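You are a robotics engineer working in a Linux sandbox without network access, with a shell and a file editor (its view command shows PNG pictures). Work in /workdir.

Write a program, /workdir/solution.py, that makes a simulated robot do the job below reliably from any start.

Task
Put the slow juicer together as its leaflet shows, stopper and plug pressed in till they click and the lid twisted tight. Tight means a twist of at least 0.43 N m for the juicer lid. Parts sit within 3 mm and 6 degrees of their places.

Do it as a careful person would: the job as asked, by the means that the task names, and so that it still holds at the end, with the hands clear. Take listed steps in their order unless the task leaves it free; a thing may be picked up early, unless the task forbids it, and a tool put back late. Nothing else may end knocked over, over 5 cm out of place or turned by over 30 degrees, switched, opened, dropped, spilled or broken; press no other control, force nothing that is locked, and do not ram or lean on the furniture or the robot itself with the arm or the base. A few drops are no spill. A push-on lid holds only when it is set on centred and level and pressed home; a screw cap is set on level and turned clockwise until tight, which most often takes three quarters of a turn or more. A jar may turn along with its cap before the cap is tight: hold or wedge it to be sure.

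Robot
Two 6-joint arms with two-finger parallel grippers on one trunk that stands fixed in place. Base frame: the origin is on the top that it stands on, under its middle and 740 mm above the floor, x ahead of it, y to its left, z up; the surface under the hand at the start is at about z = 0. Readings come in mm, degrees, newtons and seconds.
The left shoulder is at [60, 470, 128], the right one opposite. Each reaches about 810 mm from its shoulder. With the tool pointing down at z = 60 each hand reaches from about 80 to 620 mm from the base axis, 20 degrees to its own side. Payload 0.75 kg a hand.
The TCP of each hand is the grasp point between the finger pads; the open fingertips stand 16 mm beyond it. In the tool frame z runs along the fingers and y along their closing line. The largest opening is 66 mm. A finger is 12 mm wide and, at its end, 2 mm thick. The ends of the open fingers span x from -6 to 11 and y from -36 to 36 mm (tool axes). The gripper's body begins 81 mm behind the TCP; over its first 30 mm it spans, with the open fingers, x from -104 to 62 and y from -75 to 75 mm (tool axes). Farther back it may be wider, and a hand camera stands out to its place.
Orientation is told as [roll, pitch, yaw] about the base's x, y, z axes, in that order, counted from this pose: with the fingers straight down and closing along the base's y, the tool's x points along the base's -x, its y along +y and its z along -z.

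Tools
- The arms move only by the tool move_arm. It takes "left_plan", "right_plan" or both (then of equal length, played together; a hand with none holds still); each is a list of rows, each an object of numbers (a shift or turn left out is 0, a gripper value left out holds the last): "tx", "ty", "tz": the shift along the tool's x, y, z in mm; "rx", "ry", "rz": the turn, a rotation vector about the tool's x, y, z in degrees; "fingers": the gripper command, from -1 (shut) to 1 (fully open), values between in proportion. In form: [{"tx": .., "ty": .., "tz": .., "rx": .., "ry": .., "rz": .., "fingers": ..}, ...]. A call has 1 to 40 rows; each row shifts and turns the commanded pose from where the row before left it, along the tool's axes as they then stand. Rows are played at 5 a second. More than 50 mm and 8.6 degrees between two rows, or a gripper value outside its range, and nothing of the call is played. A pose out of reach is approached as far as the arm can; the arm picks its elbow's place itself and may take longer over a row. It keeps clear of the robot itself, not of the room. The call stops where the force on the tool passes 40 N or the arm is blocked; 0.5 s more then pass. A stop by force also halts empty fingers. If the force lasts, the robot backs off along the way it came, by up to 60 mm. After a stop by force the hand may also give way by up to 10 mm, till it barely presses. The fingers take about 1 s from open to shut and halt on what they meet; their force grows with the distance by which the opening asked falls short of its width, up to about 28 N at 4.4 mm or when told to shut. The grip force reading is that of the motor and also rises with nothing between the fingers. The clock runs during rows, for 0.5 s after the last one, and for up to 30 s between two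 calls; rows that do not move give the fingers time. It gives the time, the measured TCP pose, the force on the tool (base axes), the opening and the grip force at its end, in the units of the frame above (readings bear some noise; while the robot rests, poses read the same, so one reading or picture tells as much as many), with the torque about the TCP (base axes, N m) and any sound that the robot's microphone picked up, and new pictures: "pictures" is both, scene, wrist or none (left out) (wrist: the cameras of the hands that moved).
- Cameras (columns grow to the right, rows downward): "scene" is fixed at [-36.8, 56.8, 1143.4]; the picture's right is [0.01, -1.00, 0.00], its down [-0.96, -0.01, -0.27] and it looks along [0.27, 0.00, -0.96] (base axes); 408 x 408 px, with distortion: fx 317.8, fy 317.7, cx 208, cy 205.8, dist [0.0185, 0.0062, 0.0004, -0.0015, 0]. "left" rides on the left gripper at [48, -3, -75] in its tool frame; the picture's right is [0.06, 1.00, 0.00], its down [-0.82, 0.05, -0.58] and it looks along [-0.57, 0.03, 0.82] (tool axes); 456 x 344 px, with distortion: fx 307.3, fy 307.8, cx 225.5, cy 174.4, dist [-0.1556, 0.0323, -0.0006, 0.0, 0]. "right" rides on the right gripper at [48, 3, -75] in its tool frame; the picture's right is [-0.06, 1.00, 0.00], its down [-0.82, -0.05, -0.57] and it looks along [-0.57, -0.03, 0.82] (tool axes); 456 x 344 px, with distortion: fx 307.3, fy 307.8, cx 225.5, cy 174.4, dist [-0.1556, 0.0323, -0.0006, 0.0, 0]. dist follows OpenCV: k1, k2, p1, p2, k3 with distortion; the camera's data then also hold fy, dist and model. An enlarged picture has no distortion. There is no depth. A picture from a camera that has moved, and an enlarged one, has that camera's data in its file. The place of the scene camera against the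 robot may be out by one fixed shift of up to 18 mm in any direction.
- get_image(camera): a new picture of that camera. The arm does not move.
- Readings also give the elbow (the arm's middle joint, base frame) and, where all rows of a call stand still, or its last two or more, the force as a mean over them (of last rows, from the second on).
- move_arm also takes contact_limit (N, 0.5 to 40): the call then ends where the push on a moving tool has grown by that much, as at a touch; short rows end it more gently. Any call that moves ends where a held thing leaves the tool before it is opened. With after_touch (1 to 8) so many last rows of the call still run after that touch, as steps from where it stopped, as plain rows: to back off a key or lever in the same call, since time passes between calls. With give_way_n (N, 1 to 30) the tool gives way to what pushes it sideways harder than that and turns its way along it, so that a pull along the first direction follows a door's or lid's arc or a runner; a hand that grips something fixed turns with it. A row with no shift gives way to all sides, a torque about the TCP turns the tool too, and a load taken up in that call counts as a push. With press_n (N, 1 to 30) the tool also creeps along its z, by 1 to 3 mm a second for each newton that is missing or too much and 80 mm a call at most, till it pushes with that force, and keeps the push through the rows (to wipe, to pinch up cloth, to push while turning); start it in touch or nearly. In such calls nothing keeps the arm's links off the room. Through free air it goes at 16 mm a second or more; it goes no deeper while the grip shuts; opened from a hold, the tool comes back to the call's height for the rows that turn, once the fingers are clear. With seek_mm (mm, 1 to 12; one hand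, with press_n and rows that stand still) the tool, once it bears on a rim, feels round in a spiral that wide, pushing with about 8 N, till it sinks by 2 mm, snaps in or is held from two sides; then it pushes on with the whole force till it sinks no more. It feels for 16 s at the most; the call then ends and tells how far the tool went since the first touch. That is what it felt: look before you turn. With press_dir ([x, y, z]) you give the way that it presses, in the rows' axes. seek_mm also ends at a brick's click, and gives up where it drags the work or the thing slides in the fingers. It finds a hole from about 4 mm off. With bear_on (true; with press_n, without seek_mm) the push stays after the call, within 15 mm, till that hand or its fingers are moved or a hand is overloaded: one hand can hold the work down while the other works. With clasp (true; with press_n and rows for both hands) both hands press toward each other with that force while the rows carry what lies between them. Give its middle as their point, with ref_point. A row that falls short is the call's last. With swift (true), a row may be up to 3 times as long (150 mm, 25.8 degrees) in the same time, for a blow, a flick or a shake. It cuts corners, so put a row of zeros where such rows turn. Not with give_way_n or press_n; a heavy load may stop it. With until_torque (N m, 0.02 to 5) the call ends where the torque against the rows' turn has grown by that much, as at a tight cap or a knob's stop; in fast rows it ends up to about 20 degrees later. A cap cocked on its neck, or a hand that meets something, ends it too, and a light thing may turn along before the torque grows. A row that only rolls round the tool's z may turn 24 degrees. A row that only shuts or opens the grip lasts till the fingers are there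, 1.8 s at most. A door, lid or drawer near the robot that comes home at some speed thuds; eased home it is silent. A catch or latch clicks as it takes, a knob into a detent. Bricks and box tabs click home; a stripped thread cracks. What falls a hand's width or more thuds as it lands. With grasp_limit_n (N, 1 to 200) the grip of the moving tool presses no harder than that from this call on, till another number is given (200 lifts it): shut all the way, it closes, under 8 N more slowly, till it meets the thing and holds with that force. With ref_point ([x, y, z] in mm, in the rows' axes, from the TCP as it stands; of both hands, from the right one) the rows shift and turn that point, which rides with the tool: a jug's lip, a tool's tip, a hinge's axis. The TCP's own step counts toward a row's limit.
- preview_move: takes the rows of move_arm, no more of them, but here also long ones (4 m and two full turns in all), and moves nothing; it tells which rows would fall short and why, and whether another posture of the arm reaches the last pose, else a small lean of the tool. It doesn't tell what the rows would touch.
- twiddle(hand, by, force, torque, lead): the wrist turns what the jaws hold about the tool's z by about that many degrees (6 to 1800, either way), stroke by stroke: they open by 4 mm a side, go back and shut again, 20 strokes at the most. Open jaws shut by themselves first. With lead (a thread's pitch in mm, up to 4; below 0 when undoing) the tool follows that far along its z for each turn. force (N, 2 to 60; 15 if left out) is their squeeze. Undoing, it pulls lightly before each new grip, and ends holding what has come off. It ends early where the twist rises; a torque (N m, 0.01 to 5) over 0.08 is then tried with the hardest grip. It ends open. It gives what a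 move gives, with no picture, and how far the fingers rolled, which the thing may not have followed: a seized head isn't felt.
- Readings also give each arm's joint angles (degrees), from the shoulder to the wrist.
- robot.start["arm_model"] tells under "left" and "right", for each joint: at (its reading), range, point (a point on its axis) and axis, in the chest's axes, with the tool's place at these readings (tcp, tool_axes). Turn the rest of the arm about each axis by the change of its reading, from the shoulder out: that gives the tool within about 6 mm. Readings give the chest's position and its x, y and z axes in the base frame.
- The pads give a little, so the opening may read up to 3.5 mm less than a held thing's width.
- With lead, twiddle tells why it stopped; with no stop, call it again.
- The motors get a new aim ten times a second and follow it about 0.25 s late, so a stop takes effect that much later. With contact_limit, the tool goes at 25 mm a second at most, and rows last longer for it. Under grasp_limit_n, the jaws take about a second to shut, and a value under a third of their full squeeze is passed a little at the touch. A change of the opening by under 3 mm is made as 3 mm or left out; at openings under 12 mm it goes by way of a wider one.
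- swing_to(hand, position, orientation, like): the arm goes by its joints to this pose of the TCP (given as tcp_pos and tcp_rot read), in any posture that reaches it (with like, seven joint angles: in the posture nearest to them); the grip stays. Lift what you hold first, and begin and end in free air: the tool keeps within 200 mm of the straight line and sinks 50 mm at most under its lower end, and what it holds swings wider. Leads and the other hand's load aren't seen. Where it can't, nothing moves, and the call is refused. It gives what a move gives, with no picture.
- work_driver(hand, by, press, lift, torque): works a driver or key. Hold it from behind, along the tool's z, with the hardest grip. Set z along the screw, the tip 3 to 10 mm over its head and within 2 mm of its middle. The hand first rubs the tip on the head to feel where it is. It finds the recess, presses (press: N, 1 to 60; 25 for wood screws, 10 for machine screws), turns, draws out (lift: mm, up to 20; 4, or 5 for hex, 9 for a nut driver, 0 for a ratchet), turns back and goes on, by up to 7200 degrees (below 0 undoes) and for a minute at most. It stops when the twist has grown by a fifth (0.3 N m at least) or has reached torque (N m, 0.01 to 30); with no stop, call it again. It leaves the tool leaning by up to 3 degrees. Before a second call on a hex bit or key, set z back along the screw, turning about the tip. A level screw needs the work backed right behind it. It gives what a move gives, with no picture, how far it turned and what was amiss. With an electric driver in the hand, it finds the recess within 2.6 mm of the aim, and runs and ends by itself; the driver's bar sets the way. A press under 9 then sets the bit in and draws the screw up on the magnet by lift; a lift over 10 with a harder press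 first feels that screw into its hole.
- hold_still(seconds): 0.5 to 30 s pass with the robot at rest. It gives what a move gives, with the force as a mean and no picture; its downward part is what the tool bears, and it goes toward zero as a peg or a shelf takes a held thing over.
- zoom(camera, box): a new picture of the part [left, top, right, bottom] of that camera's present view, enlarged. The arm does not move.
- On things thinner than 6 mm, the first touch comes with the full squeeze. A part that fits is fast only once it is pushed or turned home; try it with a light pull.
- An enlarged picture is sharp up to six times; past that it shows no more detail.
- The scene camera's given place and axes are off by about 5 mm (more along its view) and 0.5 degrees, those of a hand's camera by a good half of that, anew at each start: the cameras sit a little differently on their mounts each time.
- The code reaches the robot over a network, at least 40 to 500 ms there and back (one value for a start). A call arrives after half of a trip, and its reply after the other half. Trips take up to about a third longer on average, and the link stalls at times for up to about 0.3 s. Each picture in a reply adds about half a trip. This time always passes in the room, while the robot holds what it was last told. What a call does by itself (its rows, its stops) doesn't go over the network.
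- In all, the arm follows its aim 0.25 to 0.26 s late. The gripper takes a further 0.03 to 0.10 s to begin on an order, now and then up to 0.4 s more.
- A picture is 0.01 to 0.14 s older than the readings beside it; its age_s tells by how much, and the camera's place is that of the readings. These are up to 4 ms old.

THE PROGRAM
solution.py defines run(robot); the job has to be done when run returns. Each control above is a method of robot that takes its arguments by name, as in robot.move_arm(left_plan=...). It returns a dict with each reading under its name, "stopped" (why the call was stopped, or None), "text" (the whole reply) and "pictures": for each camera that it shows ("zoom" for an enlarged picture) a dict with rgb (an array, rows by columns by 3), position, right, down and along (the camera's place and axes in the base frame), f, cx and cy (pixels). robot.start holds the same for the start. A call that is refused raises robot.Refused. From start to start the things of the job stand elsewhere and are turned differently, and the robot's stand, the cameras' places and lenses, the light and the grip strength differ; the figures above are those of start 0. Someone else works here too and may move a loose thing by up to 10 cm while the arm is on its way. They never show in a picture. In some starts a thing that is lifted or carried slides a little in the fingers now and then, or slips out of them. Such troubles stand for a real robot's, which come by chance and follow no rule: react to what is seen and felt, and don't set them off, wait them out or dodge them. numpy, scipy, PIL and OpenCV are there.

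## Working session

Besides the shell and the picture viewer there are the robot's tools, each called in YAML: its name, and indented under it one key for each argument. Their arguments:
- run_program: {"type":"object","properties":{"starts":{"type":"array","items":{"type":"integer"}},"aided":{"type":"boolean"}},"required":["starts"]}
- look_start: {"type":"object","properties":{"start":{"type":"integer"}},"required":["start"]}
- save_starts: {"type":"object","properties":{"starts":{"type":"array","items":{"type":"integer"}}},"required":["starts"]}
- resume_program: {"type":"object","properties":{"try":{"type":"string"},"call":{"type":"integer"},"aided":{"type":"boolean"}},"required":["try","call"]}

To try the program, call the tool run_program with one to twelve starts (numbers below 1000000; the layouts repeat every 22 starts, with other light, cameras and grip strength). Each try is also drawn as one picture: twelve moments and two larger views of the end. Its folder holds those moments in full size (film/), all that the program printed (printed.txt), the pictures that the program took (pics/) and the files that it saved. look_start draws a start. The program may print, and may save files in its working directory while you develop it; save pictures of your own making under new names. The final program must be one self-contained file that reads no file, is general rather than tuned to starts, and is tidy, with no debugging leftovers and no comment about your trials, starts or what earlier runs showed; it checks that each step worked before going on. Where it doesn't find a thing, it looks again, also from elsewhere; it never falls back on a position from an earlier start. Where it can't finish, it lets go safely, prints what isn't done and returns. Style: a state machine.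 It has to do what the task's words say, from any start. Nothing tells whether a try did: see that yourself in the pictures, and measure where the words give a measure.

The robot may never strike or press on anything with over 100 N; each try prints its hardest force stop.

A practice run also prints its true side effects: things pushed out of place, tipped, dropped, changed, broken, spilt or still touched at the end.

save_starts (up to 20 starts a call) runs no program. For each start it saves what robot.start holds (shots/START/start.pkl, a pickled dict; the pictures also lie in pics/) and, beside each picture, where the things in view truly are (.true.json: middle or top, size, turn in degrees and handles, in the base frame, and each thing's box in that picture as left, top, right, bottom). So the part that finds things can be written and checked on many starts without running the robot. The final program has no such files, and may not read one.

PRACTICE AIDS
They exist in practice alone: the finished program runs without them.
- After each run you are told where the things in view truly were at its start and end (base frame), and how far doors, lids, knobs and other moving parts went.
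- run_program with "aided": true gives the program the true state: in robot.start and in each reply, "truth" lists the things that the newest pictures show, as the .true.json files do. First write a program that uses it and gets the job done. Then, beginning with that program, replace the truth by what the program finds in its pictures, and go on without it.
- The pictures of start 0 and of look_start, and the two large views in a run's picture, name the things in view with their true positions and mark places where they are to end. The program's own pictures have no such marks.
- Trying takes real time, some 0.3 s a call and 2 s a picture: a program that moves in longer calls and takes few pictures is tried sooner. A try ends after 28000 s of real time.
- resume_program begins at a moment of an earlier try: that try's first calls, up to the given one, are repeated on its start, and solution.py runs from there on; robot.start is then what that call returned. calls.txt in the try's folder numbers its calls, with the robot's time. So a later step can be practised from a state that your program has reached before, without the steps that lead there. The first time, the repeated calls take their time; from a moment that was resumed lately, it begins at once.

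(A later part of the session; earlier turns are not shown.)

```bash
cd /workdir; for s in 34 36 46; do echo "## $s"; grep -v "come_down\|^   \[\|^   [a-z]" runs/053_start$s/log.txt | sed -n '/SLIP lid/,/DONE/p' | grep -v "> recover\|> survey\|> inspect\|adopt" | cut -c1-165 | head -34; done
```

```text
## 34
#### SLIP lid row 0 hand [0 0 126] 1.541201943811652
== lid left lean 60 cost 1.5 RELAY [217.9 241.6]  call 18 t 11 real 101
  look lid  sup 0.64 seen 0.96 col 0.70 [-2.0 -0.6 0.6] at [247.1 259.6] z0.6 tilt 0.3 T[249.0 260.0] z0 tilt 0 yaw 108
  look lid  sup 0.49 seen 0.91 col 0.70 [-0.1 -0.3 -0.2] at [247.0 259.4] z0.4 tilt 0.4 T[249.0 260.0] z0 tilt 0 yaw 108
  hold sup 0.61 seen 0.70 k 1.00 n 1 [-0.4 0.2 -0.3 0.1 0.3 0.1] open 42.8 tilt 0.7 at [246.6 261.2] z27.0 T[248.0 262.0] z26 tilt 1 yaw 108
  hold sup 0.48 seen 0.70 k 1.00 n 1 [0.0 -0.0 -0.1 0.0 0.0 0.0] open 42.8 tilt 126.0 at [249.6 262.1] z99.1 T[250.0 263.0] z-9 tilt 126 yaw -62
    [47] MOVED lid [250.0 261.0 52.0] [246.0 271.0 44.0] 126
  sight True 9s lid:0.40/0.27
  sight True 13s lid:0.40/0.00
  sight True 13s lid:0.39/0.28
    lid at [245.2 271.1] z71.7 tilt 126 T[246.0 272.0] z-46 tilt 126 yaw -62
  inspect lid 3 0.43 ('[244.9 271.7] z68.9', 125) T[246.0 272.0] z-46 tilt 126 yaw -62 26s
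== lid left lean 135 cost 2.7 RELAY [350.1 365.7]  call 79 t 165 real 283
  look lid  sup 0.50 seen 0.49 col 0.68 [-0.2 -0.8 0.2] at [244.8 270.7] z69.1 tilt 125.0 T[246.0 272.0] z-46 tilt 126 yaw -62
  look lid  sup 0.50 seen 0.46 col 0.72 [0.3 0.4 0.2] at [245.4 270.6] z69.3 tilt 124.7 T[246.0 272.0] z-46 tilt 126 yaw -62
    [104] MOVED lid [246.0 271.0 44.0] [253.0 270.0 44.0] 125
  hold sup 0.07 seen 0.28 k 1.00 n 3 [-0.1 0.9 0.7 -3.0 -1.9 3.2] open 7.3 tilt 127.1 at [247.3 269.8] z92.2 T[251.0 272.0] z-19 tilt 126 yaw -68
  hold sup 0.33 seen 0.29 k 1.00 n 3 [-0.1 0.1 0.9 -1.2 -0.3 -1.5] open 7.3 tilt 92.6 at [347.5 319.9] z79.9 T[350.0 321.0] z10 tilt 91 yaw 180
    [114] MOVED lid [352.0 322.0 71.0] [350.0 290.0 45.0] 127
== lid left lean 50 cost 1.1 RELAY [310.0 220.0]  call 116 t 249 real 349
  look lid FAILED sup 0.17 seen 0.59 col 0.62 [-0.3 -0.3 -1.5] at [344.0 320.5] z62.4 tilt 93.4 T[350.0 290.0] z-39 tilt 127 yaw -169
 TROUBLE approach the lid is not where it was
    [121] MOVED lid [350.0 290.0 45.0] [376.0 291.0 45.0] 127
  sight True 12s lid:0.39/0.00
  sight True 12s lid:0.39/0.00
  sight True 8s lid:0.40/0.00
    lid at [375.2 290.0] z71.7 tilt 126 T[376.0 291.0] z-54 tilt 127 yaw -161
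  inspect lid 3 0.41 ('[374.2 290.2] z71.0', 126) T[376.0 291.0] z-54 tilt 127 yaw -161 19s
== lid left lean 135 cost 2.6 RELAY [350.1 365.7]  call 149 t 327 real 466
  look lid  sup 0.45 seen 0.54 col 0.70 [-0.8 -0.1 -0.6] at [373.5 290.1] z70.4 tilt 126.3 T[376.0 291.0] z-54 tilt 127 yaw -161
  look lid  sup 0.46 seen 0.51 col 0.74 [0.2 -0.1 -0.6] at [373.4 289.7] z69.8 tilt 125.5 T[376.0 291.0] z-54 tilt 127 yaw -161
    [174] MOVED lid [376.0 291.0 45.0] [377.0 289.0 44.0] 126
  hold sup 0.25 seen 0.34 k 1.00 n 3 [0.2 1.1 -1.2 -3.6 -0.2 2.4] open 9.0 tilt 126.4 at [368.7 294.2] z100.4 T[375.0 290.0] z-30 tilt 126 yaw -159
  hold sup 0.23 seen 0.45 k 1.00 n 3 [0.0 0.0 0.0 0.0 0.0 0.0] open 9.0 tilt 92.2 at [347.1 320.6] z81.8 T[354.0 315.0] z-12 tilt 92 yaw -173
## 36
#### SLIP lid row 0 hand [0 0 126] 1.8063333235104562
== lid left lean 60 cost 1.8 RELAY [215.9 205.5]  call 18 t 11 real 103
  look lid  sup 0.62 seen 0.94 col 0.64 [-1.3 -0.0 0.5] at [289.5 251.8] z0.5 tilt 0.2 T[290.0 252.0] z0 tilt 0 yaw -168
  look lid  sup 0.50 seen 0.91 col 0.65 [0.1 0.0 0.1] at [289.6 251.8] z0.7 tilt 0.2 T[290.0 252.0] z0 tilt 0 yaw -168
  hold sup 0.62 seen 0.72 k 1.00 n 1 [-0.0 -0.1 -0.2 0.1 0.3 -0.0] open 41.8 tilt 0.3 at [289.1 252.4] z27.7 T[289.0 252.0] z27 tilt 0 yaw -168
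  hold sup 0.48 seen 0.73 k 1.00 n 1 [0.0 -0.1 -0.1 -0.0 -0.1 0.2] open 41.8 tilt 126.3 at [249.7 222.0] z97.6 T[249.0 222.0] z-21 tilt 126 yaw -129
    [45] MOVED lid [251.0 220.0 51.0] [258.0 210.0 45.0] 126
    [46] MOVED lid [258.0 210.0 45.0] [262.0 204.0 44.0] 126
  sight True 8s lid:0.39/0.00
  sight True 10s lid:0.39/0.00
  sight True 10s lid:0.38/0.00
    lid at [262.8 203.4] z71.7 tilt 126 T[262.0 204.0] z-46 tilt 126 yaw -160
  inspect lid 3 0.44 ('[262.6 204.9] z70.6', 126) T[262.0 204.0] z-46 tilt 126 yaw -160 21s
== lid left lean 135 cost 2.5 RELAY [375.5 345.4]  call 80 t 171 real 281
  look lid  sup 0.43 seen 0.56 col 0.60 [0.2 -0.4 -3.0] at [262.8 204.7] z67.6 tilt 125.6 T[262.0 204.0] z-46 tilt 126 yaw -160
  look lid  sup 0.40 seen 0.59 col 0.61 [0.2 0.1 -1.4] at [263.1 204.8] z66.2 tilt 125.4 T[262.0 204.0] z-46 tilt 126 yaw -160
    [104] MOVED lid [262.0 204.0 44.0] [265.0 210.0 44.0] 126
  hold sup 0.18 seen 0.44 k 1.00 n 3 [0.0 -0.0 -0.0 0.0 0.0 0.0] open 7.6 tilt 125.1 at [263.1 207.4] z92.3 T[265.0 213.0] z-21 tilt 125 yaw -155
  hold sup 0.24 seen 0.50 k 1.00 n 3 [0.0 -0.0 -0.0 0.0 0.0 0.0] open 7.6 tilt 92.6 at [369.5 302.4] z82.3 T[372.0 300.0] z8 tilt 93 yaw 12
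    [121] MOVED lid [374.0 296.0 66.0] [365.0 265.0 45.0] 127
== lid left lean 40 cost 1.2 RELAY [370.0 180.0]  call 123 t 255 real 352
  look lid FAILED sup 0.10 seen 0.70 col 0.57 [-0.3 0.1 -1.1] at [379.7 299.3] z62.7 tilt 90.8 T[365.0 265.0] z-50 tilt 127 yaw 56
 TROUBLE approach the lid is not where it was
    [128] MOVED lid [365.0 265.0 45.0] [403.0 312.0 45.0] 127
  sight True 10s lid:0.40/0.00
  sight True 9s lid:0.42/0.00
  sight True 7s lid:0.43/0.00
    lid at [403.9 311.8] z71.7 tilt 126 T[403.0 312.0] z-48 tilt 127 yaw 85
  inspect lid 3 0.40 ('[403.0 312.4] z72.0', 127) T[403.0 312.0] z-48 tilt 127 yaw 85 16s
== lid left lean 135 cost 2.4 RELAY [375.5 345.4]  call 158 t 338 real 467
  look lid  sup 0.37 seen 0.50 col 0.63 [0.2 -0.3 -0.9] at [403.0 311.8] z71.1 tilt 125.7 T[403.0 312.0] z-48 tilt 127 yaw 85
  look lid  sup 0.45 seen 0.49 col 0.66 [3.2 -2.5 -2.1] at [405.3 309.7] z69.0 tilt 125.5 T[403.0 312.0] z-48 tilt 127 yaw 85
 TROUBLE grasp the lid has moved
== lid left lean 135 cost 3.1 RELAY [375.5 345.4]  call 176 t 374 real 498
## 46
#### SLIP lid row 0 hand [0 0 126] 1.9516180002098316
== lid left lean 60 cost 2.0 RELAY [257.9 201.6]  call 18 t 14 real 104
  look lid  sup 0.63 seen 0.94 col 0.63 [-0.3 0.7 0.3] at [346.1 214.1] z0.3 tilt 0.0 T[346.0 214.0] z0 tilt 0 yaw 169
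  look lid  sup 0.50 seen 0.89 col 0.62 [-0.4 -0.1 -0.4] at [345.9 214.1] z-0.2 tilt 0.2 T[346.0 214.0] z0 tilt 0 yaw 169
  hold sup 0.56 seen 0.72 k 1.00 n 1 [-0.3 0.0 -0.0 -0.0 0.2 -0.1] open 41.8 tilt 0.7 at [346.1 216.0] z25.6 T[346.0 216.0] z24 tilt 1 yaw 168
  hold sup 0.42 seen 0.72 k 1.00 n 1 [0.0 -0.0 0.0 0.0 -0.1 0.0] open 41.8 tilt 126.3 at [281.6 227.6] z97.2 T[281.0 227.0] z-29 tilt 126 yaw -94
    [45] MOVED lid [282.0 226.0 52.0] [291.0 215.0 44.0] 126
  sight True 8s lid:0.41/0.00
  sight True 9s lid:0.39/0.00
  sight True 12s lid:0.39/0.00
    lid at [291.0 213.9] z71.7 tilt 126 T[291.0 215.0] z-46 tilt 126 yaw -108
  inspect lid 3 0.43 ('[290.5 214.9] z70.6', 126) T[291.0 215.0] z-46 tilt 126 yaw -108 17s
== lid left lean 135 cost 2.7 RELAY [370.2 345.7]  call 79 t 169 real 267
  look lid  sup 0.39 seen 0.54 col 0.62 [-0.7 -0.7 -1.8] at [290.6 214.0] z68.8 tilt 125.1 T[291.0 215.0] z-46 tilt 126 yaw -108
  look lid  sup 0.45 seen 0.64 col 0.65 [-0.5 0.0 -4.5] at [290.6 214.0] z64.3 tilt 124.4 T[291.0 215.0] z-46 tilt 126 yaw -108
  hold sup 0.25 seen 0.43 k 1.00 n 3 [0.0 -0.0 0.0 0.0 0.0 0.0] open 7.9 tilt 124.8 at [290.6 215.4] z92.9 T[290.0 216.0] z-22 tilt 125 yaw -108
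  hold sup 0.14 seen 0.43 k 1.00 n 3 [0.0 -0.0 0.0 0.0 0.0 0.0] open 7.9 tilt 92.5 at [360.5 306.7] z80.5 T[362.0 306.0] z-1 tilt 93 yaw 169
    [115] MOVED lid [362.0 306.0 63.0] [358.0 273.0 45.0] 127
    [116] MOVED lid [358.0 273.0 45.0] [356.0 273.0 45.0] 127
== lid left lean 50 cost 1.0 RELAY [370.0 220.0]  call 117 t 249 real 331
  look lid FAILED sup 0.14 seen 0.60 col 0.47 [0.2 0.0 -2.3] at [363.4 306.4] z61.6 tilt 88.5 T[356.0 273.0] z-35 tilt 127 yaw 104
 TROUBLE approach the lid is not where it was
    [122] MOVED lid [356.0 273.0 45.0] [446.0 276.0 45.0] 126
  sight True 7s lid:0.34/0.00
  sight True 9s lid:0.35/0.00
  sight True 10s lid:0.34/0.00
    lid at [445.4 274.1] z71.7 tilt 126 T[446.0 276.0] z-54 tilt 126 yaw 157
  inspect lid 3 0.41 ('[444.8 276.2] z71.6', 126) T[446.0 276.0] z-54 tilt 126 yaw 157 18s
== lid left lean 135 cost 2.7 RELAY [370.2 345.7]  call 152 t 329 real 447
  look lid  sup 0.42 seen 0.51 col 0.60 [0.8 1.1 -4.1] at [445.9 276.7] z67.5 tilt 125.9 T[446.0 276.0] z-54 tilt 126 yaw 157
  look lid  sup 0.49 seen 0.47 col 0.62 [-0.3 -0.1 1.1] at [445.5 276.3] z68.6 tilt 125.0 T[446.0 276.0] z-54 tilt 126 yaw 157
  hold sup 0.10 seen 0.34 k 1.00 n 3 [0.0 -0.0 0.0 0.0 0.0 0.0] open 7.4 tilt 125.7 at [444.1 277.7] z90.3 T[442.0 277.0] z-33 tilt 126 yaw 156
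  hold sup 0.21 seen 0.33 k 1.00 n 3 [0.0 -0.0 0.0 0.0 0.0 0.0] open 7.4 tilt 92.6 at [360.0 307.0] z79.7 T[358.0 305.0] z-14 tilt 95 yaw -180
    [191] MOVED lid [360.0 305.0 62.0] [367.0 274.0 45.0] 127
```

```bash
cd /workdir && ls && wc -l src/*.py main.py && cat build.sh && grep -n "def plan_laying" -A60 src/f_parts.py
```

```text
__pycache__
brief.py
build.sh
cal1.py
cal2.py
cal3.py
dbg.py
dev.py
edge.py
edit.py
exp1.py
exp10.py
exp11.py
exp12.py
exp13.py
exp14.py
exp15.py
exp16.py
exp17.py
exp18.py
exp2.py
exp3.py
exp4.py
exp5.py
exp6.py
exp7.py
exp8.py
exp9.py
geo1.py
geo2.py
geo3.py
geo4.py
geo5.py
good
kin.py
lint.py
main.py
mont.py
pics
runs
shots
solution.py
src
start0
t_base.py
t_col.py
t_col2.py
t_det.py
t_det2.py
t_drum.py
t_hold.py
t_look.py
t_mos.py
t_plan.py
t_route.py
t_sock.py
t_top.py
tmp
    99 src/a_maths.py
   226 src/b_shapes.py
   218 src/c_vision.py
   252 src/d_arm.py
   160 src/e_room.py
   288 src/f_parts.py
   187 src/g_scene.py
   628 src/h_job.py
  2058 main.py
  4116 total
#!/bin/bash
cd /workdir; cat src/*.py > main.py
211:def plan_laying(room, arms, part, source, limit):
212-    """The move that lays a toppled part on its side such that it can then be stood up, or None."""
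213-    best, holds = None, part.holds()[:None if tilt(source) < 115 else 1]
214-    tipped = shift(0, 0, -apply(spin(1, 70), part.shape.points)[:, 2].min()) @ spin(1, 70)
215-    rest = min(part.shape.rests() + [tipped], key=lambda pose: abs(tilt(pose) - 90))
216-    rest = shift(*apply(rest, (0, 0, part.shape.height / 2)) * (-1, -1, 0)) @ rest
217-    for spot in roomy_spots(room, part, source):
218-        for yaw in range(0, 360, 30) if limit > 4 else ():
219-            lying = spot @ spin(2, yaw) @ rest
220-            onward = plan_move(room, arms, part.holds()[-1], lying, spot, False, min(limit, 20) / 2)
221-            for hold in holds if onward else ():
222-                move = plan_move(room, arms, hold, source, lying, False, limit - 2 * onward.cost)
223-                if move:
224-                    best, limit = move, move.cost + 2 * onward.cost - 2
225-    return best
226-
227-
228-def plan_shove(room, arms, part):
229-    """A push with shut fingers toward more room: the arm, its first and last pose and the part's way; or None."""
230-    source, best, limit = room.poses[part.name], None, 28.0
231-    points = apply(source, part.shape.points[::3])
232-    middle, height = points.mean(0), np.ptp(points[:, 2])
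233-    middle[2] = points[:, 2].min() + min(25, height / 3)
234-    goal = (next(roomy_spots(room, part, source), source)[:3, 3] - middle) * (1, 1, 0)
235-    fingers = replace(part, width=0, spare=0)
236-    for ahead in (spin(2, heading)[:3, 0] for heading in range(0, 360, 20)):
237-        gaps = [room.gaps(points + length * ahead + 4 * UP, part.name, False).min() for length in range(0, 81, 20)]
238-        way = 20 * ahead * len(list(itertools.takewhile(lambda gap: gap > min(0, gaps[0]) - 2, gaps[1:])))
239-        behind = middle + ahead * ((points - middle) @ ahead).min()
240-        for arm, lean, turn, spare in itertools.product(arms if way.any() else (), (0, 20, -20, 40, -40),
241-                                                        range(0, 360, 20), (16, 40)):
242-            last = standing(*behind + way - 6 * ahead, turn) @ spin(1, lean) @ TOOL_DOWN @ shift(*-FINGERTIPS)
243-            first = shift(*(6 - spare) * ahead - way) @ last
244-            cost = (lean / 20) ** 2 + (80 + norm(goal - way) - norm(goal)) / 10
245-            for pose, hand in ((first, replace(fingers, name="")), (last, fingers)):
246-                cost += awkwardness(room, arm, hand, pose, height + 10, limit - cost) if cost < limit else 0
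247-            if cost < limit:
248-                best, limit = (arm, first, last, way), cost
249-    return best
250-
251-
252-# ---------------------------------------------------------------- calibration
253-
254-ERROR_SPREAD = np.array([0.6, 0.6, 0.6, 3, 3, 3, 8, 8, 4, 0.5, 0.5, 0.5, 2.5, 2.5, 2.5, 0.4, 0.4, 0.4])
255-
256-
257-def viewpoint(arm, point, turn, pitch, roll, distance):
258-    """The tool pose from which the hand's camera looks at a point; turn counts from the arm's own bearing."""
259-    heading = bearing(point - arm.shoulder[:3, 3])
260-    pose = spin(2, heading) @ spin(1, -pitch) @ spin(0, roll) @ spin(2, turn) @ TOOL_DOWN
261-    camera = pose @ arm.mount
262-    pose[:3, 3] = point - distance * camera[:3, 2] - camera[:3, 3]
263-    return pose
264-
265-
266-def adjust(arm, base, base_spread, sightings):
267-    """Fits the arm's errors and the base's place to sightings (joints, base in the camera, weight)."""
268-    def placed(values):
269-        return base @ standing(values[18], values[19], 0, values[20])
270-
271-    def misses(values):
```

```bash
cd /workdir && cat src/h_job.py
```

```text
# ---------------------------------------------------------------- the job

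CALIBRATION_VIEWS = ((0, 0, 0, 260), (70, 15, 0, 250), (-70, 15, 0, 250), (150, 35, 0, 240), (0, 10, 25, 220),
                     (0, 10, -25, 220), (-150, 45, 10, 240), (100, 30, -20, 200), (-100, 30, 20, 200), (0, -12, 0, 190))
TIGHT, TIGHTEST = 0.52, 0.66    # N m on the lid as the wrist reads it, friction allowed for: enough, and the aim
PATIENCE = 12                   # troubles with one part before the job is given up
HOPS = [(radius * math.cos(2.4 * k), radius * math.sin(2.4 * k), (0, 2, -2, 3.5, -3.5)[k % 5])
        for k, radius in enumerate(0.75 * np.sqrt(np.arange(12)))]


class Job:
    """The state machine. Each state is a method that returns the next one; Trouble leads to recover."""

    def __init__(self, robot):
        self.robot = robot
        self.arms = [Arm(robot, "right"), Arm(robot, "left")]
        self.room = Room()
        self.scene_error = np.eye(4)
        self.backdrop = None    # a picture of the scene with the parts left out
        self.calibrated = False
        self.move = None
        self.troubles = 0
        self.fastened = set()

    def run(self):
        state = self.survey
        while state:
            try:
                state = state()
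            except (Trouble, self.robot.Refused) as trouble:
                print(f"{state.__name__}: {trouble}")
                self.troubles += 1
                state = getattr(trouble, "remedy", None) or self.recover
                if self.troubles >= PATIENCE:
                    state = self.give_up if self.troubles < PATIENCE + 3 else None
        for part in PARTS:
            if part.name not in self.room.seated:
                print(f"Not done: the {part.name} is not in its place.")

    @property
    def next_part(self):
        return next((part for part in PARTS if part.name not in self.room.seated), None)

    @property
    def missing(self):
        return [part.name for part in PARTS if part.name not in self.room.poses]

    # ---- ways

    def travel(self, arm, pose, opening=None):
        """Takes the hand, with what it holds, through free air to a pose."""
        goal = arm.reach(pose, -2)
        if goal is None:
            raise Trouble(f"the {arm.side} arm does not reach there")
        arm.synchronise()
        points = hand_points(max(arm.opening, opening or 0))
        if self.move and self.move.holding and self.move.arm is arm:
            points = np.r_[points, apply(inverse(self.move.grasp), self.move.part.shape.points[::5])]
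        arm.trim = np.zeros(6)
        arm.follow(self.room.route(arm, goal, points), opening)

    def park(self, but=None, place=parking):
        """Swings the arms out to the sides, where they hide nothing and are out of each other's way."""
        for arm in self.arms:
            pose = place(arm)
            if arm is not but and norm(arm.miss(pose, FINGERTIPS)) > 40:
                self.travel(arm, pose)

    def back_off(self, arm, opening):
        """Stops pushing, opens the fingers and draws them away."""
        arm.synchronise()
        here = arm.tool()
        arm.grip(opening)
        arm.slide(here @ shift(0, 0, -25), 5)
        arm.slide(here @ BACK, 10)

    def over_shaft(self, height):
        """The right arm takes over, upright over the shaft; returns its pose with the fingertips at this height."""
        arm = self.move.arm = self.arms[0]
        self.park(but=arm)
        base = self.room.poses["base"][:3, 3]
        return standing(*base + UP * (height + FINGERTIPS[2]), bearing(base - arm.shoulder[:3, 3])) @ TOOL_DOWN

    # ---- looks

    def overview(self, unseen):
        """The scene camera's picture without the robot in it; the arms step aside for what is yet unseen."""
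        eye = np.array(self.robot.start["pictures"]["scene"]["position"], float)
        self.park(place=lambda arm: least_hiding(arm, eye, unseen))
        shot = overhead(self.robot)
        picture = Picture(shot, self.scene_error @ camera_pose(shot))
        picture.hidden[shot["rgb"].max(2) == 0] = 1
        for corners in MAST + [body for arm in self.arms for body in bodies(arm, arm.joints)]:
            picture.hide(corners)
        return picture

    def view(self, arms, point, turn, pitch, roll, distance):
        """Takes a hand's camera to about this view of a point; returns its arm, or None if none gets there."""
        arms = sorted(arms, key=lambda arm: norm(point - arm.shoulder[:3, 3]))
        for more, arm in itertools.product((0, 10, 20, 30), arms):
            pose = viewpoint(arm, point, turn, pitch + more, roll, distance)
            joints = arm.reach(pose, 3)
            if joints is not None and self.room.clearance(arm, [joints], hand_points(66)) > 35:
                self.park(but=arm)
                self.travel(arm, pose, 66)
                return arm
        return None

    def locate(self, picture, name, guess, spread):
        """The part's pose near the guess in a picture, or None if its edges and colour don't show there."""
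        shape = SHAPES[name]
        found = fit([picture], shape, guess, spread, shift(*guess[:3, 3]), self.room.blockers(name))
        faint = not shape.clear and Finder(picture, self.room).colour(name, found.pose) < 0.12
        enough = 0.6 if faint else 0.36 if shape.clear or tilt(guess) > 45 else 0.52
        return found.pose if found.support > enough else None

    def check_hold(self):
        """Finds how the part really sits in the fingers."""
        move, arm, part = self.move, self.move.arm, self.move.part
        picture, tool = arm.look(), arm.tool()
        enough, found = 0.42 if part.shape.clear else 0.55, None
        squashes = [tool @ np.diag([1, share, 1, 1]) @ inverse(move.grasp) for share in part.squashes]
        for spread in ((1, 1, 2, 2.5, 2.5, 3.5), (5, 2, 6, 7, 12, 8), (5, 2, 6, 7, 30, 8)):
            best = max(((fit([picture], part.shape, guess, spread, tool @ shift(0, 0, 12)), guess)
                        for guess in squashes), key=lambda pair: pair[0].merit)
            if not found or best[0].support > found.support + 0.15:
                found, guess = best
            if found.support > enough or arm.empty:
                break
        if found.support >= (enough if arm.empty else enough - 0.12):
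            move.grasp = move.grasp @ inverse(tool) @ guess @ np.linalg.inv(found.pose) @ tool
        elif move.to_seat or arm.empty:
            raise Trouble(f"the {part.name} doesn't show in the fingers")
        return picture

    def off_seat(self, part):
        """How far the part is beside and above its seat, and how much it is tilted."""
        off = inverse(self.room.seat(part)) @ self.room.poses[part.name]
        return norm(off[:2, 3]), off[2, 3], tilt(off)

    # ---- states: finding

    def survey(self):
        """The scene camera finds the base and the loose parts; where one is missing, the arms step aside."""
        room, unseen, sightings = self.room, np.ones(len(WORKSPACE)), []
        unchecked = [name for name, pose in room.poses.items()
                     if name != "base" and apply(pose, SHAPES[name].points)[:, 2].min() < 8]
        for _ in range(3):
            picture = self.overview(unseen)
            unseen[picture.holds(WORKSPACE)] /= 20
            finder = Finder(picture, room, self.backdrop)
            if "base" not in room.poses and not self.find_base(finder):
                continue
            picture.hide(apply(room.leaflet, SHEET))
            self.follow_base(picture)
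            for name in [name for name in unchecked if finder.in_view(name, room.poses[name])]:
                unchecked.remove(name)
                score, room.poses[name] = finder.confirm(name, room.poses[name])
                if score < (SURE if name in room.strayed else LIKELY):
                    del room.poses[name]
            sightings += finder.sightings(self.missing, table_points(*TABLE, 4), toppled=self.calibrated)
            room.adopt(sightings, SURE)
            if all(map(self.maybe_seated, self.missing)):
                break
        if "base" not in room.poses:
            raise Trouble("the scene camera doesn't find the base")
        room.adopt([seen for seen in sightings if not self.maybe_seated(seen[1])], POSSIBLE)
        if self.calibrated and not self.backdrop:
            self.backdrop = picture
            for shape, pose in room.blockers():
                picture.hide(apply(pose, shape.points))
        return self.choose if self.calibrated else self.calibrate

    def maybe_seated(self, name):
        """Whether the part that is due was last seen over its seat, and hasn't been looked for there in vain."""
        room, part = self.room, self.next_part
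        if name != part.name or name not in room.last_seen:
            return False
        seat, last = room.seat(part)[:3, 3], room.last_seen[name]
        over_seat = norm((last - seat)[:2]) < 70 and last[2] > seat[2] - 5
        return over_seat and room.doubt(name, seat) < 0.1 + 0.2 * (self.troubles > 4)

    def find_base(self, finder):
        """Finds the base, whose size also tells the scene camera's height, and the leaflet behind it."""
        score, pose = finder.candidates("base", [np.eye(4)], table_points((150, -350), (600, 250), 4))[0]
        if score < 0.55:
            return False
        pose = pose @ spin(2, 180 * (pose[1, 0] > 0))
        pose = fit([finder.picture], SHAPES["base"], pose, (5, 5, 12, 0, 0, 1)).pose
        self.scene_error = shift(0, 0, -pose[2, 3])
        finder.picture.pose = self.scene_error @ finder.picture.pose
        self.room.poses["base"] = self.scene_error @ pose
        leaflet = finder.leaflet()
        if leaflet is not None:
            self.room.leaflet = leaflet
        return True

    def follow_base(self, picture):
        """If the base has been moved, notes where it and the parts on it are now."""
        room, base = self.room, self.room.poses["base"]
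        still, found = (fit([picture], SHAPES["base"], base, spread, blockers=room.blockers("base"))
                        for spread in ((0.1, 0.1, 0, 0, 0, 0.05), (40, 40, 0, 0, 0, 6)))
        if found.support > max(0.55, still.support + 0.13):
            print("survey: the base has been moved")
            room.shift(found.pose @ inverse(base), ("base", *room.seated))
            self.calibrated = self.move is not None

    def calibrate(self):
        """Each hand's camera sees the base from several sides, which tells the errors of its arm."""
        room, base_shape = self.room, SHAPES["base"]
        for arm, spread in zip(self.arms, ((15, 15, 1), (0.1, 0.1, 0.02))):
            start, sightings = room.poses["base"], []
            for view in CALIBRATION_VIEWS:
                base = room.poses["base"]
                if not self.view([arm], apply(base, (0, 0, 90)), *view):
                    continue
                picture, blockers = arm.look(), room.blockers("base")
                doubt = np.array([18, 18, 8, 2.5, 2.5, 3]) * (1 if len(sightings) < 3 else 0.4)
                found = fit([picture], base_shape, base, doubt, base @ shift(0, 0, 100), blockers, 5)
                found = fit([picture], base_shape, found.pose, (3, 3, 3, 1, 1, 1), blockers=blockers)
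                if found.support > 0.55:
                    sightings.append(sighting(arm.joints, picture, found))
                    change = adjust(arm, start, spread, sightings) @ inverse(base)
                    room.shift(change, list(room.poses))
                    room.leaflet, self.scene_error = change @ room.leaflet, change @ self.scene_error
            if len(sightings) < 5:
                raise Trouble(f"the {arm.side} hand's camera doesn't find the base")
        self.calibrated = True
        return self.survey

    def search(self):
        """The hands' cameras look for a part that the scene camera doesn't find: at its seat, then all round."""
        room, part = self.room, self.next_part
        seat, base, sightings = room.seat(part), room.poses["base"], []
        if self.maybe_seated(part.name):
            room.poses[part.name] = seat
            return self.inspect
        spots = apply(base, [(x, y, 0) for x in (-330, -140, 140, 330) for y in (-150, 150)] + [(0, 0, 0), (330, 330, 0)])
        for spot in sorted(spots, key=lambda spot: norm(spot - room.last_seen.get(part.name, base[:3, 3]))):
            arm = self.view(self.arms, spot, 20 * (self.troubles % 3 - 1), 0, 0, 400)
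            if arm:
                sightings += Finder(arm.look(), room).sightings([part.name], room.resting_spots(), toppled=True)
                room.adopt(sightings, SURE)
            if part.name in room.poses:
                return self.inspect
        room.adopt(sightings, POSSIBLE)
        if part.name not in room.poses:
            raise Trouble(f"the {part.name} is nowhere to be seen")
        return self.inspect

    def inspect(self):
        """A hand's camera looks from three sides at a part that has strayed or sits badly, to see how it rests."""
        room, part, finders = self.room, self.next_part, []
        seat, guesses = room.seat(part), [room.poses[part.name]]
        middle = apply(guesses[0], (0, 0, part.shape.height / 2))
        for turn in (-110, 0, 110, 55, -55, 165):
            arm = len(finders) < 3 and self.view(self.arms, middle, turn + 20 * (self.troubles % 3 - 1), 0, 0, 230)
            if arm:
                finders.append(Finder(arm.look(), room))
        room.strayed.discard(part.name)
        if not finders:
            return self.choose
        if norm((seat[:3, 3] - middle)[:2]) < 50:
            guesses += [shift(0, 0, share * (part.drop + part.entry)) @ seat for share in (0, 0.3, 0.6, 0.9)]
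        room.lose(part.name)
        spots = room.resting_spots()
        score, pose = best_rest(finders, part.name, spots[norm((spots - middle)[:, :2]) < 50], guesses)
        if score < 0.52 - 0.05 * len(finders):
            raise Trouble(f"the {part.name} is not where it seemed to be", self.search if self.troubles % 2 else None)
        room.in_vain[part.name].clear()
        room.poses[part.name], room.last_seen[part.name] = pose, pose[:3, 3]
        state = self.judge()
        return self.choose if state in (None, self.click) else state

    # ---- states: carrying

    def choose(self):
        part = self.next_part
        if part is None:
            self.park()
            return None
        if part.name not in self.room.poses:
            return self.search
        if part.name in self.room.strayed:
            return self.inspect
        move = plan(self.room, self.arms, part)
        if move is None or move.cost > 11:
            move = plan(self.room, self.arms, replace(part, cramped=True)) or move
        if move is None:
            return self.shove
        self.move = move
        move.touch_up = part.name in STANDING_FREE and "drum" in self.room.seated and self.off_seat(part)[0] < 10
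< truncated lines 293-331 >
... return move.source
        turn = 8 if toppled else 0.3    # from so near, the drum's spouts hardly show
        spread = (7, 7, 1.5, 0.5, 0.5, turn) if on_table else (3, 3, 2, 3, 3, turn)
        pose = self.locate(picture, part.name, move.source, spread)
        if pose is None:
            self.room.lose(part.name)
            raise Trouble(f"the {part.name} is not where it was")
        self.room.last_seen[part.name] = pose[:3, 3]
        return levelled(pose) if on_table else pose

    def grasp(self):
        move, arm, part = self.move, self.move.arm, self.move.part
        pose = move.source @ move.grasp
        clear = apply(move.source, part.shape.points)[:, 2].max() - apply(pose, FINGERTIPS)[2] + 5
        before = pose
        if part.offset and 45 < tilt(move.source) < 135:
            outside = part.shape.height + 6 if move.grasp[2, 2] < 0 else -17
            before = shift(*move.source[:3, 2] * (outside - part.tips)) @ pose
        arm.slide(shift(0, 0, clear + 14) @ before)
        arm.line_up(before, FINGERTIPS, clear, 1.5)
        if norm((self.look_at_source() - move.source)[:2, 3]) > 4:
            raise Trouble(f"the {part.name} has moved")
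        if arm.sink(before, FINGERTIPS, 5) > 4:
            raise Trouble(f"the fingers meet something above the {part.name}")
        if before is not pose:
            arm.correct(pose)
        arm.settle(pose, FINGERTIPS, 1.2)
        in_cup = part.name == "sieve" and move.source[2, 3] > 50     # squashed foam would push the cup aside
        arm.grip(0, 5 if in_cup else part.squeeze)
        move.grasp, move.holding = inverse(move.source) @ arm.tool(), True
        del self.room.poses[part.name], self.room.tried[-1]
        self.fastened.discard(part.name)
        arm.rise(10 if move.touch_up else 30)
        if in_cup:
            arm.grip(0)
        return self.carry

    def carry(self):
        move, arm, part = self.move, self.move.arm, self.move.part
        self.check_hold()
        if not move.touch_up:
            cost, move.target = best_turn(self.room, arm, part, move.target, move.grasp, move.entry + 22)
            if cost == np.inf:
                return self.put_aside
            if move.to_seat and part.name in BUNGS:
                self.find_socket()
            else:
                self.travel(arm, move.tool(move.entry + 22))
                self.check_hold()
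        arm.sounds = ""
        return self.lower

    def find_socket(self):
        """The drum has some play on the base, so the camera looks past the held bung to see where its socket is."""
        room, move, arm, part = self.room, self.move, self.move.arm, self.move.part
        pose = move.tool()
        pose[:3, 3] = apply(room.poses["drum"], (part.x, 0, Drum.SOCKET)) - pose[:3, :3] @ (10, 0, 76)
        self.travel(arm, pose)
        picture = self.check_hold()
        picture.hide(apply(room.poses["drum"] @ shift(-1.1 * part.x), box_points((-38, -25, 0), (38, 25, 45))))
        found = fit([picture], SHAPES["spouts"], room.poses["drum"], (1.2, 1.2, 0.2, 0.1, 0.1, 1.2),
                    blockers=room.blockers("drum") + [(part.shape, arm.tool() @ inverse(move.grasp))])
        if found.support > 0.4 and found.seen > 0.15:
            room.poses["drum"] = found.pose
        move.target[:2, 3] = room.seat(part)[:2, 3]
        arm.slide(move.tool(move.entry + 38))
        arm.slide(move.tool(move.entry + 18))

    def lower(self):
        """Lowers the part gently; where it comes to rest on an edge, lifts it and tries a little to the side."""
        move, arm, part = self.move, self.move.arm, self.move.part
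        height = move.entry
        for x, y, turn in HOPS[:None if move.to_seat and not move.touch_up else 1]:
            place = shift(x, y) @ move.target @ spin(2, turn * part.shape.keyed)
            arm.line_up(place @ move.grasp, move.foot, height + 3, 0.4)
            way = {"seal": self.onto_shaft, "auger": self.turn_in}.get(part.name) if move.to_seat else None
            height = way(place @ move.grasp) if way else arm.sink(place @ move.grasp, move.foot, near=3)
            if height < (6 if part.name in BUNGS else 3) or not move.to_seat or move.touch_up:
                return self.release
            arm.rise(16)
            self.check_hold()
        move.setbacks += 1
        raise Trouble(f"the {part.name} stays {height:.0f} mm above its place")

    def onto_shaft(self, pose):
        """Lowers the squashed seal only till the shaft's end spreads it; deeper, the grip would cock it."""
        move, arm = self.move, self.move.arm
        widest = arm.opening + 1.3
        height = arm.sink(pose, move.foot, 2, widest=widest)
        if arm.opening > widest or height < 4:
            move.target = shift(0, 0, height) @ move.target
        return move.height()

    def turn_in(self, pose):
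        """Lowers the auger, and turns it to and fro under a light push till its socket takes the six-sided shaft."""
        move, arm = self.move, self.move.arm
        start = arm.sink(pose, move.foot, near=18)
        for turn in [0] + [6] * 6 + [-6] * 12 if 3 < start < 18 else ():
            move.target = move.target @ spin(2, turn)
            arm.bear_down(move.tool(), move.foot, 6)
            if move.height() < start - 4:
                arm.bear_down(move.tool(), move.foot, 0)
                return arm.sink(move.tool(), move.foot, near=3)
        return move.height()

    def release(self):
        """Lets go; a bung is first pushed as far as the grip bears."""
        move, arm, part = self.move, self.move.arm, self.move.part
        if move.to_seat and part.name in BUNGS:
            self.press_till(self.clicked, (10, 14))
        if part.name == "sieve":
            arm.grip(0, 5)      # the foam has to be round again before it fits the cup
            with contextlib.suppress(Trouble):
                arm.sink(move.tool((2.5 - part.drop) * move.to_seat), move.foot, 2.5, near=5)
        move.holding, self.room.last_seen[part.name] = False, move.target[:3, 3]
        self.room.poses[part.name] = shift(0, 0, -part.drop * (move.to_seat and part.name != "seal")) @ move.target
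        self.back_off(arm, part.opening)
        if part.name in BUNGS and self.clicked():
            self.fastened.add(part.name)
        return self.verify if move.to_seat else self.choose

    def put_aside(self):
        """Sets a part that doesn't get to its target down on another spot of the table, or where it was."""
        move, arm, part = self.move, self.move.arm, self.move.part
        spots = [spot for spot in free_spots(self.room, part, move.source[:3, 3]) if norm((spot - move.target)[:2, 3]) > 90]
        turns = (best_turn(self.room, arm, part, spot, move.grasp, 45, 15) for spot in spots)
        move.target, move.to_seat = next((pose for cost, pose in turns if cost < 15), move.source), False
        self.travel(arm, move.tool(45))
        arm.come_down(move.tool(), move.foot, 27, 2.0)
        move.holding, self.room.last_seen[part.name] = False, move.target[:3, 3]
        self.back_off(arm, part.opening)
        raise Trouble(f"the {part.name} has to be taken anew")

    # ---- states: fastening

    def clicked(self):
        return "snap" in self.move.arm.sounds

    def press_till(self, home, forces):
        """Presses harder and harder till a test says that the part is home; returns the test's last word."""
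        for force in forces:
            if home():
                break
            self.move.arm.press(force)
        return home()

    def click(self):
        """Presses a bung that hasn't clicked yet home with the shut fingertips."""
        arm, part = self.move.arm, self.move.part
        pose = arm.tool()
        corner = FINGERTIPS + (np.clip(-60 * pose[2, 0], -5, 5), 0, 0)
        top = np.r_[self.room.poses[part.name][:2, 3], self.room.seat(part)[2, 3] + part.shape.height]
        pose = shift(*top - apply(pose, corner) - 2 * UP) @ pose
        arm.slide(shift(0, 0, 26) @ pose, opening=0)
        arm.come_down(pose, corner, 11, 0.8)
        self.press_till(self.clicked, (10, 14, 18, 22, 26, 30, 30))
        self.back_off(arm, 0)
        if not self.clicked():
            raise Trouble(f"the {part.name} doesn't click")
        self.fastened.add(part.name)
        return self.verify

    def push_seal(self):
        """The fingertips straddle the shaft and push the seal down to the drum's floor, its higher side first."""
        part, seal = self.next_part, self.room.poses["seal"]
        height = part.z + part.shape.height + 2
        pose = self.over_shaft(height)
        slope = seal[:, 2] if tilt(seal) > 4 else pose[:, 0]
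        pose = pose @ spin(2, (bearing(pose[:, 1]) - bearing(slope) + 90) % 180 - 90) @ shift(-FINGERTIPS[0])
        arm, top = self.move.arm, apply(seal, (0, 0, part.shape.height))[2] + 0.2 * tilt(seal)
        clear = max(top, Base.SHAFT) + 4 - height
        self.travel(arm, shift(0, 0, clear + 22) @ pose, 13)
        arm.come_down(pose, FINGERTIPS, clear, 0.4)
        home = self.press_till(lambda: arm.miss(pose, FINGERTIPS)[2] > -1, (12, 16, 20, 23, 26, 28, 30))
        arm.press(24)
        self.room.poses["seal"] = shift(0, 0, max(0, -arm.miss(pose, FINGERTIPS)[2])) @ self.room.seat(part)
        self.back_off(arm, 30)
        if not home:
            raise Trouble("the seal doesn't go down the shaft", self.verify)
        self.fastened.add("seal")
        return self.verify

    def tighten(self):
        """Takes the lid by its chute and turns it clockwise, stroke by stroke, till the wrist reads that it is tight."""
        pose = self.over_shaft(self.next_part.z + 52)
        arm, axis, most = self.move.arm, (0, 0, FINGERTIPS[2]), 0.0
        beside_chute = pose @ shift(55, 0, -55)
        self.travel(arm, beside_chute, 66)
        arm.slide(shift(0, 0, 16) @ pose, 8)
        arm.come_down(pose, axis, 5, 1.0)
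        straight = arm.aim[5]
        for stroke in range(5):
            arm.roll(-150 - arm.aim[5])
            arm.settle(pose, axis)
            arm.grip(0)
            turned, slipped, torque, peak = 0, 0, 0.0, 0.0
            while peak < TIGHTEST and slipped < 4 and turned < 290:
                step = 3 if max(most, peak) > 0.25 else 12
                turned, torque = turned + step, arm.roll(step)
                slipped, peak = (slipped + 1) * (peak > max(torque, 0.25)), max(peak, torque)
            most = max(most, peak)
            arm.roll(-2 * torque)
            arm.grip(66)
            if most >= max(TIGHT, TIGHTEST - 0.05 * stroke):
                break
        arm.roll(straight - arm.aim[5])
        arm.slide(beside_chute, 8)
        if most < TIGHT:
            raise Trouble(f"the lid takes only {most:.2f} N m")
        self.fastened.add("lid")
        return self.verify

    # ---- states: checking

    def judge(self):
        """The state that follows for a part seen at its seat; None if it has to be taken and put in anew."""
        part = self.next_part
        beside, above, slant = self.off_seat(part)
        if part.name == "seal" and beside < 5 and above < Base.SHAFT - part.z + 1 and slant < 40:
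            home = part.name in self.fastened and above < 4 and slant < 4.5 + self.troubles
            return self.accept if home else self.push_seal
        if part.name in self.fastened:
            return self.accept if beside < 5 and abs(above) < 5 else None
        fasten = {"stopper": self.click, "plug": self.click, "lid": self.tighten}.get(part.name)
        if fasten:
            return fasten if beside < 3.5 and -4 < above < part.drop + 5 and slant < 8 - 4 * (part.name == "lid") else None
        play = 3.5
        if part.name in STANDING_FREE:
            play = 2.8 if "drum" in self.room.seated else 2.4 if part.name == "sieve" else 1.7
        return self.accept if beside < play + 0.3 * self.troubles and abs(above) < 4.5 and slant < 4 else None

    def verify(self):
        """Looks at the part that the hand has just let go."""
        room, part = self.room, self.next_part
        slant = 12 if part.name == "seal" else 2
        spread = (2, 2, 2.5 + slant / 6, slant, slant, 1.5 * part.shape.keyed)
        pose = self.locate(self.move.arm.look(), part.name, room.poses[part.name], spread)
        if pose is None:
            raise Trouble(f"the {part.name} doesn't show in its place", self.inspect)
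        room.poses[part.name] = pose
        state = self.judge()
        if state == self.accept or state and part.name not in self.fastened:
            return state
        if part.name not in STANDING_FREE:
            room.strayed.add(part.name)
        complaint = "the {} is {:.1f} mm beside and {:.1f} mm above its place, tilted by {:.0f} degrees"
        raise Trouble(complaint.format(part.name, *self.off_seat(part)), state or (None if self.troubles else self.choose))

    def accept(self):
        """Counts the part as seated. The sieve is light, so it is looked at again after the presses beside it."""
        room, part = self.room, self.next_part
        seat = room.seat(part)
        if part.name in STANDING_FREE:
            seat[:2, 3] = (seat + room.poses[part.name])[:2, 3] / 2
        room.poses[part.name] = seat
        room.seated.add(part.name)
        room.seated -= {"plug": {"sieve"}, "pusher": {"sieve", "pulp cup"}}.get(part.name, set())
        room.tried, self.troubles = [], 0
        return self.choose

    # ---- states: when something has gone wrong

    def recover(self):
        """Goes on with a part that is still in the fingers; else clears the hand and looks at everything again."""
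        move = self.move
        for arm in self.arms:
            arm.synchronise()
        if move and move.holding:
            move.arm.grip(0, move.part.squeeze)
        if move and move.holding and not move.arm.empty:
            move.setbacks += 1
            if move.touch_up:
                return self.release
            over_seat = norm(move.arm.miss(move.tool(), move.foot)[:2]) < 15
            with contextlib.suppress(Trouble):
                move.arm.rise(float(np.clip((move.entry + 22 - move.height()) * over_seat, 10, 90)))
            return self.carry if move.to_seat and move.setbacks < 3 else self.put_aside
        if move and move.holding:
            self.room.last_seen[move.part.name], move.holding = apply(move.arm.tool(), move.foot), False
        if move:
            move.arm.grip(max(move.part.opening, move.arm.opening))
            if self.room.clearance(move.arm, [move.arm.joints], hand_points(66)) < 25:
                with contextlib.suppress(Trouble):
                    move.arm.rise(40)
        return self.survey

    def give_up(self):
        """Sets down what is held and clears the hands."""
        for arm in self.arms:
            arm.synchronise()
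        if self.move and self.move.holding and not self.move.arm.empty:
            return self.put_aside
        self.park()
        return None


def run(robot):
    Job(robot).run()
```

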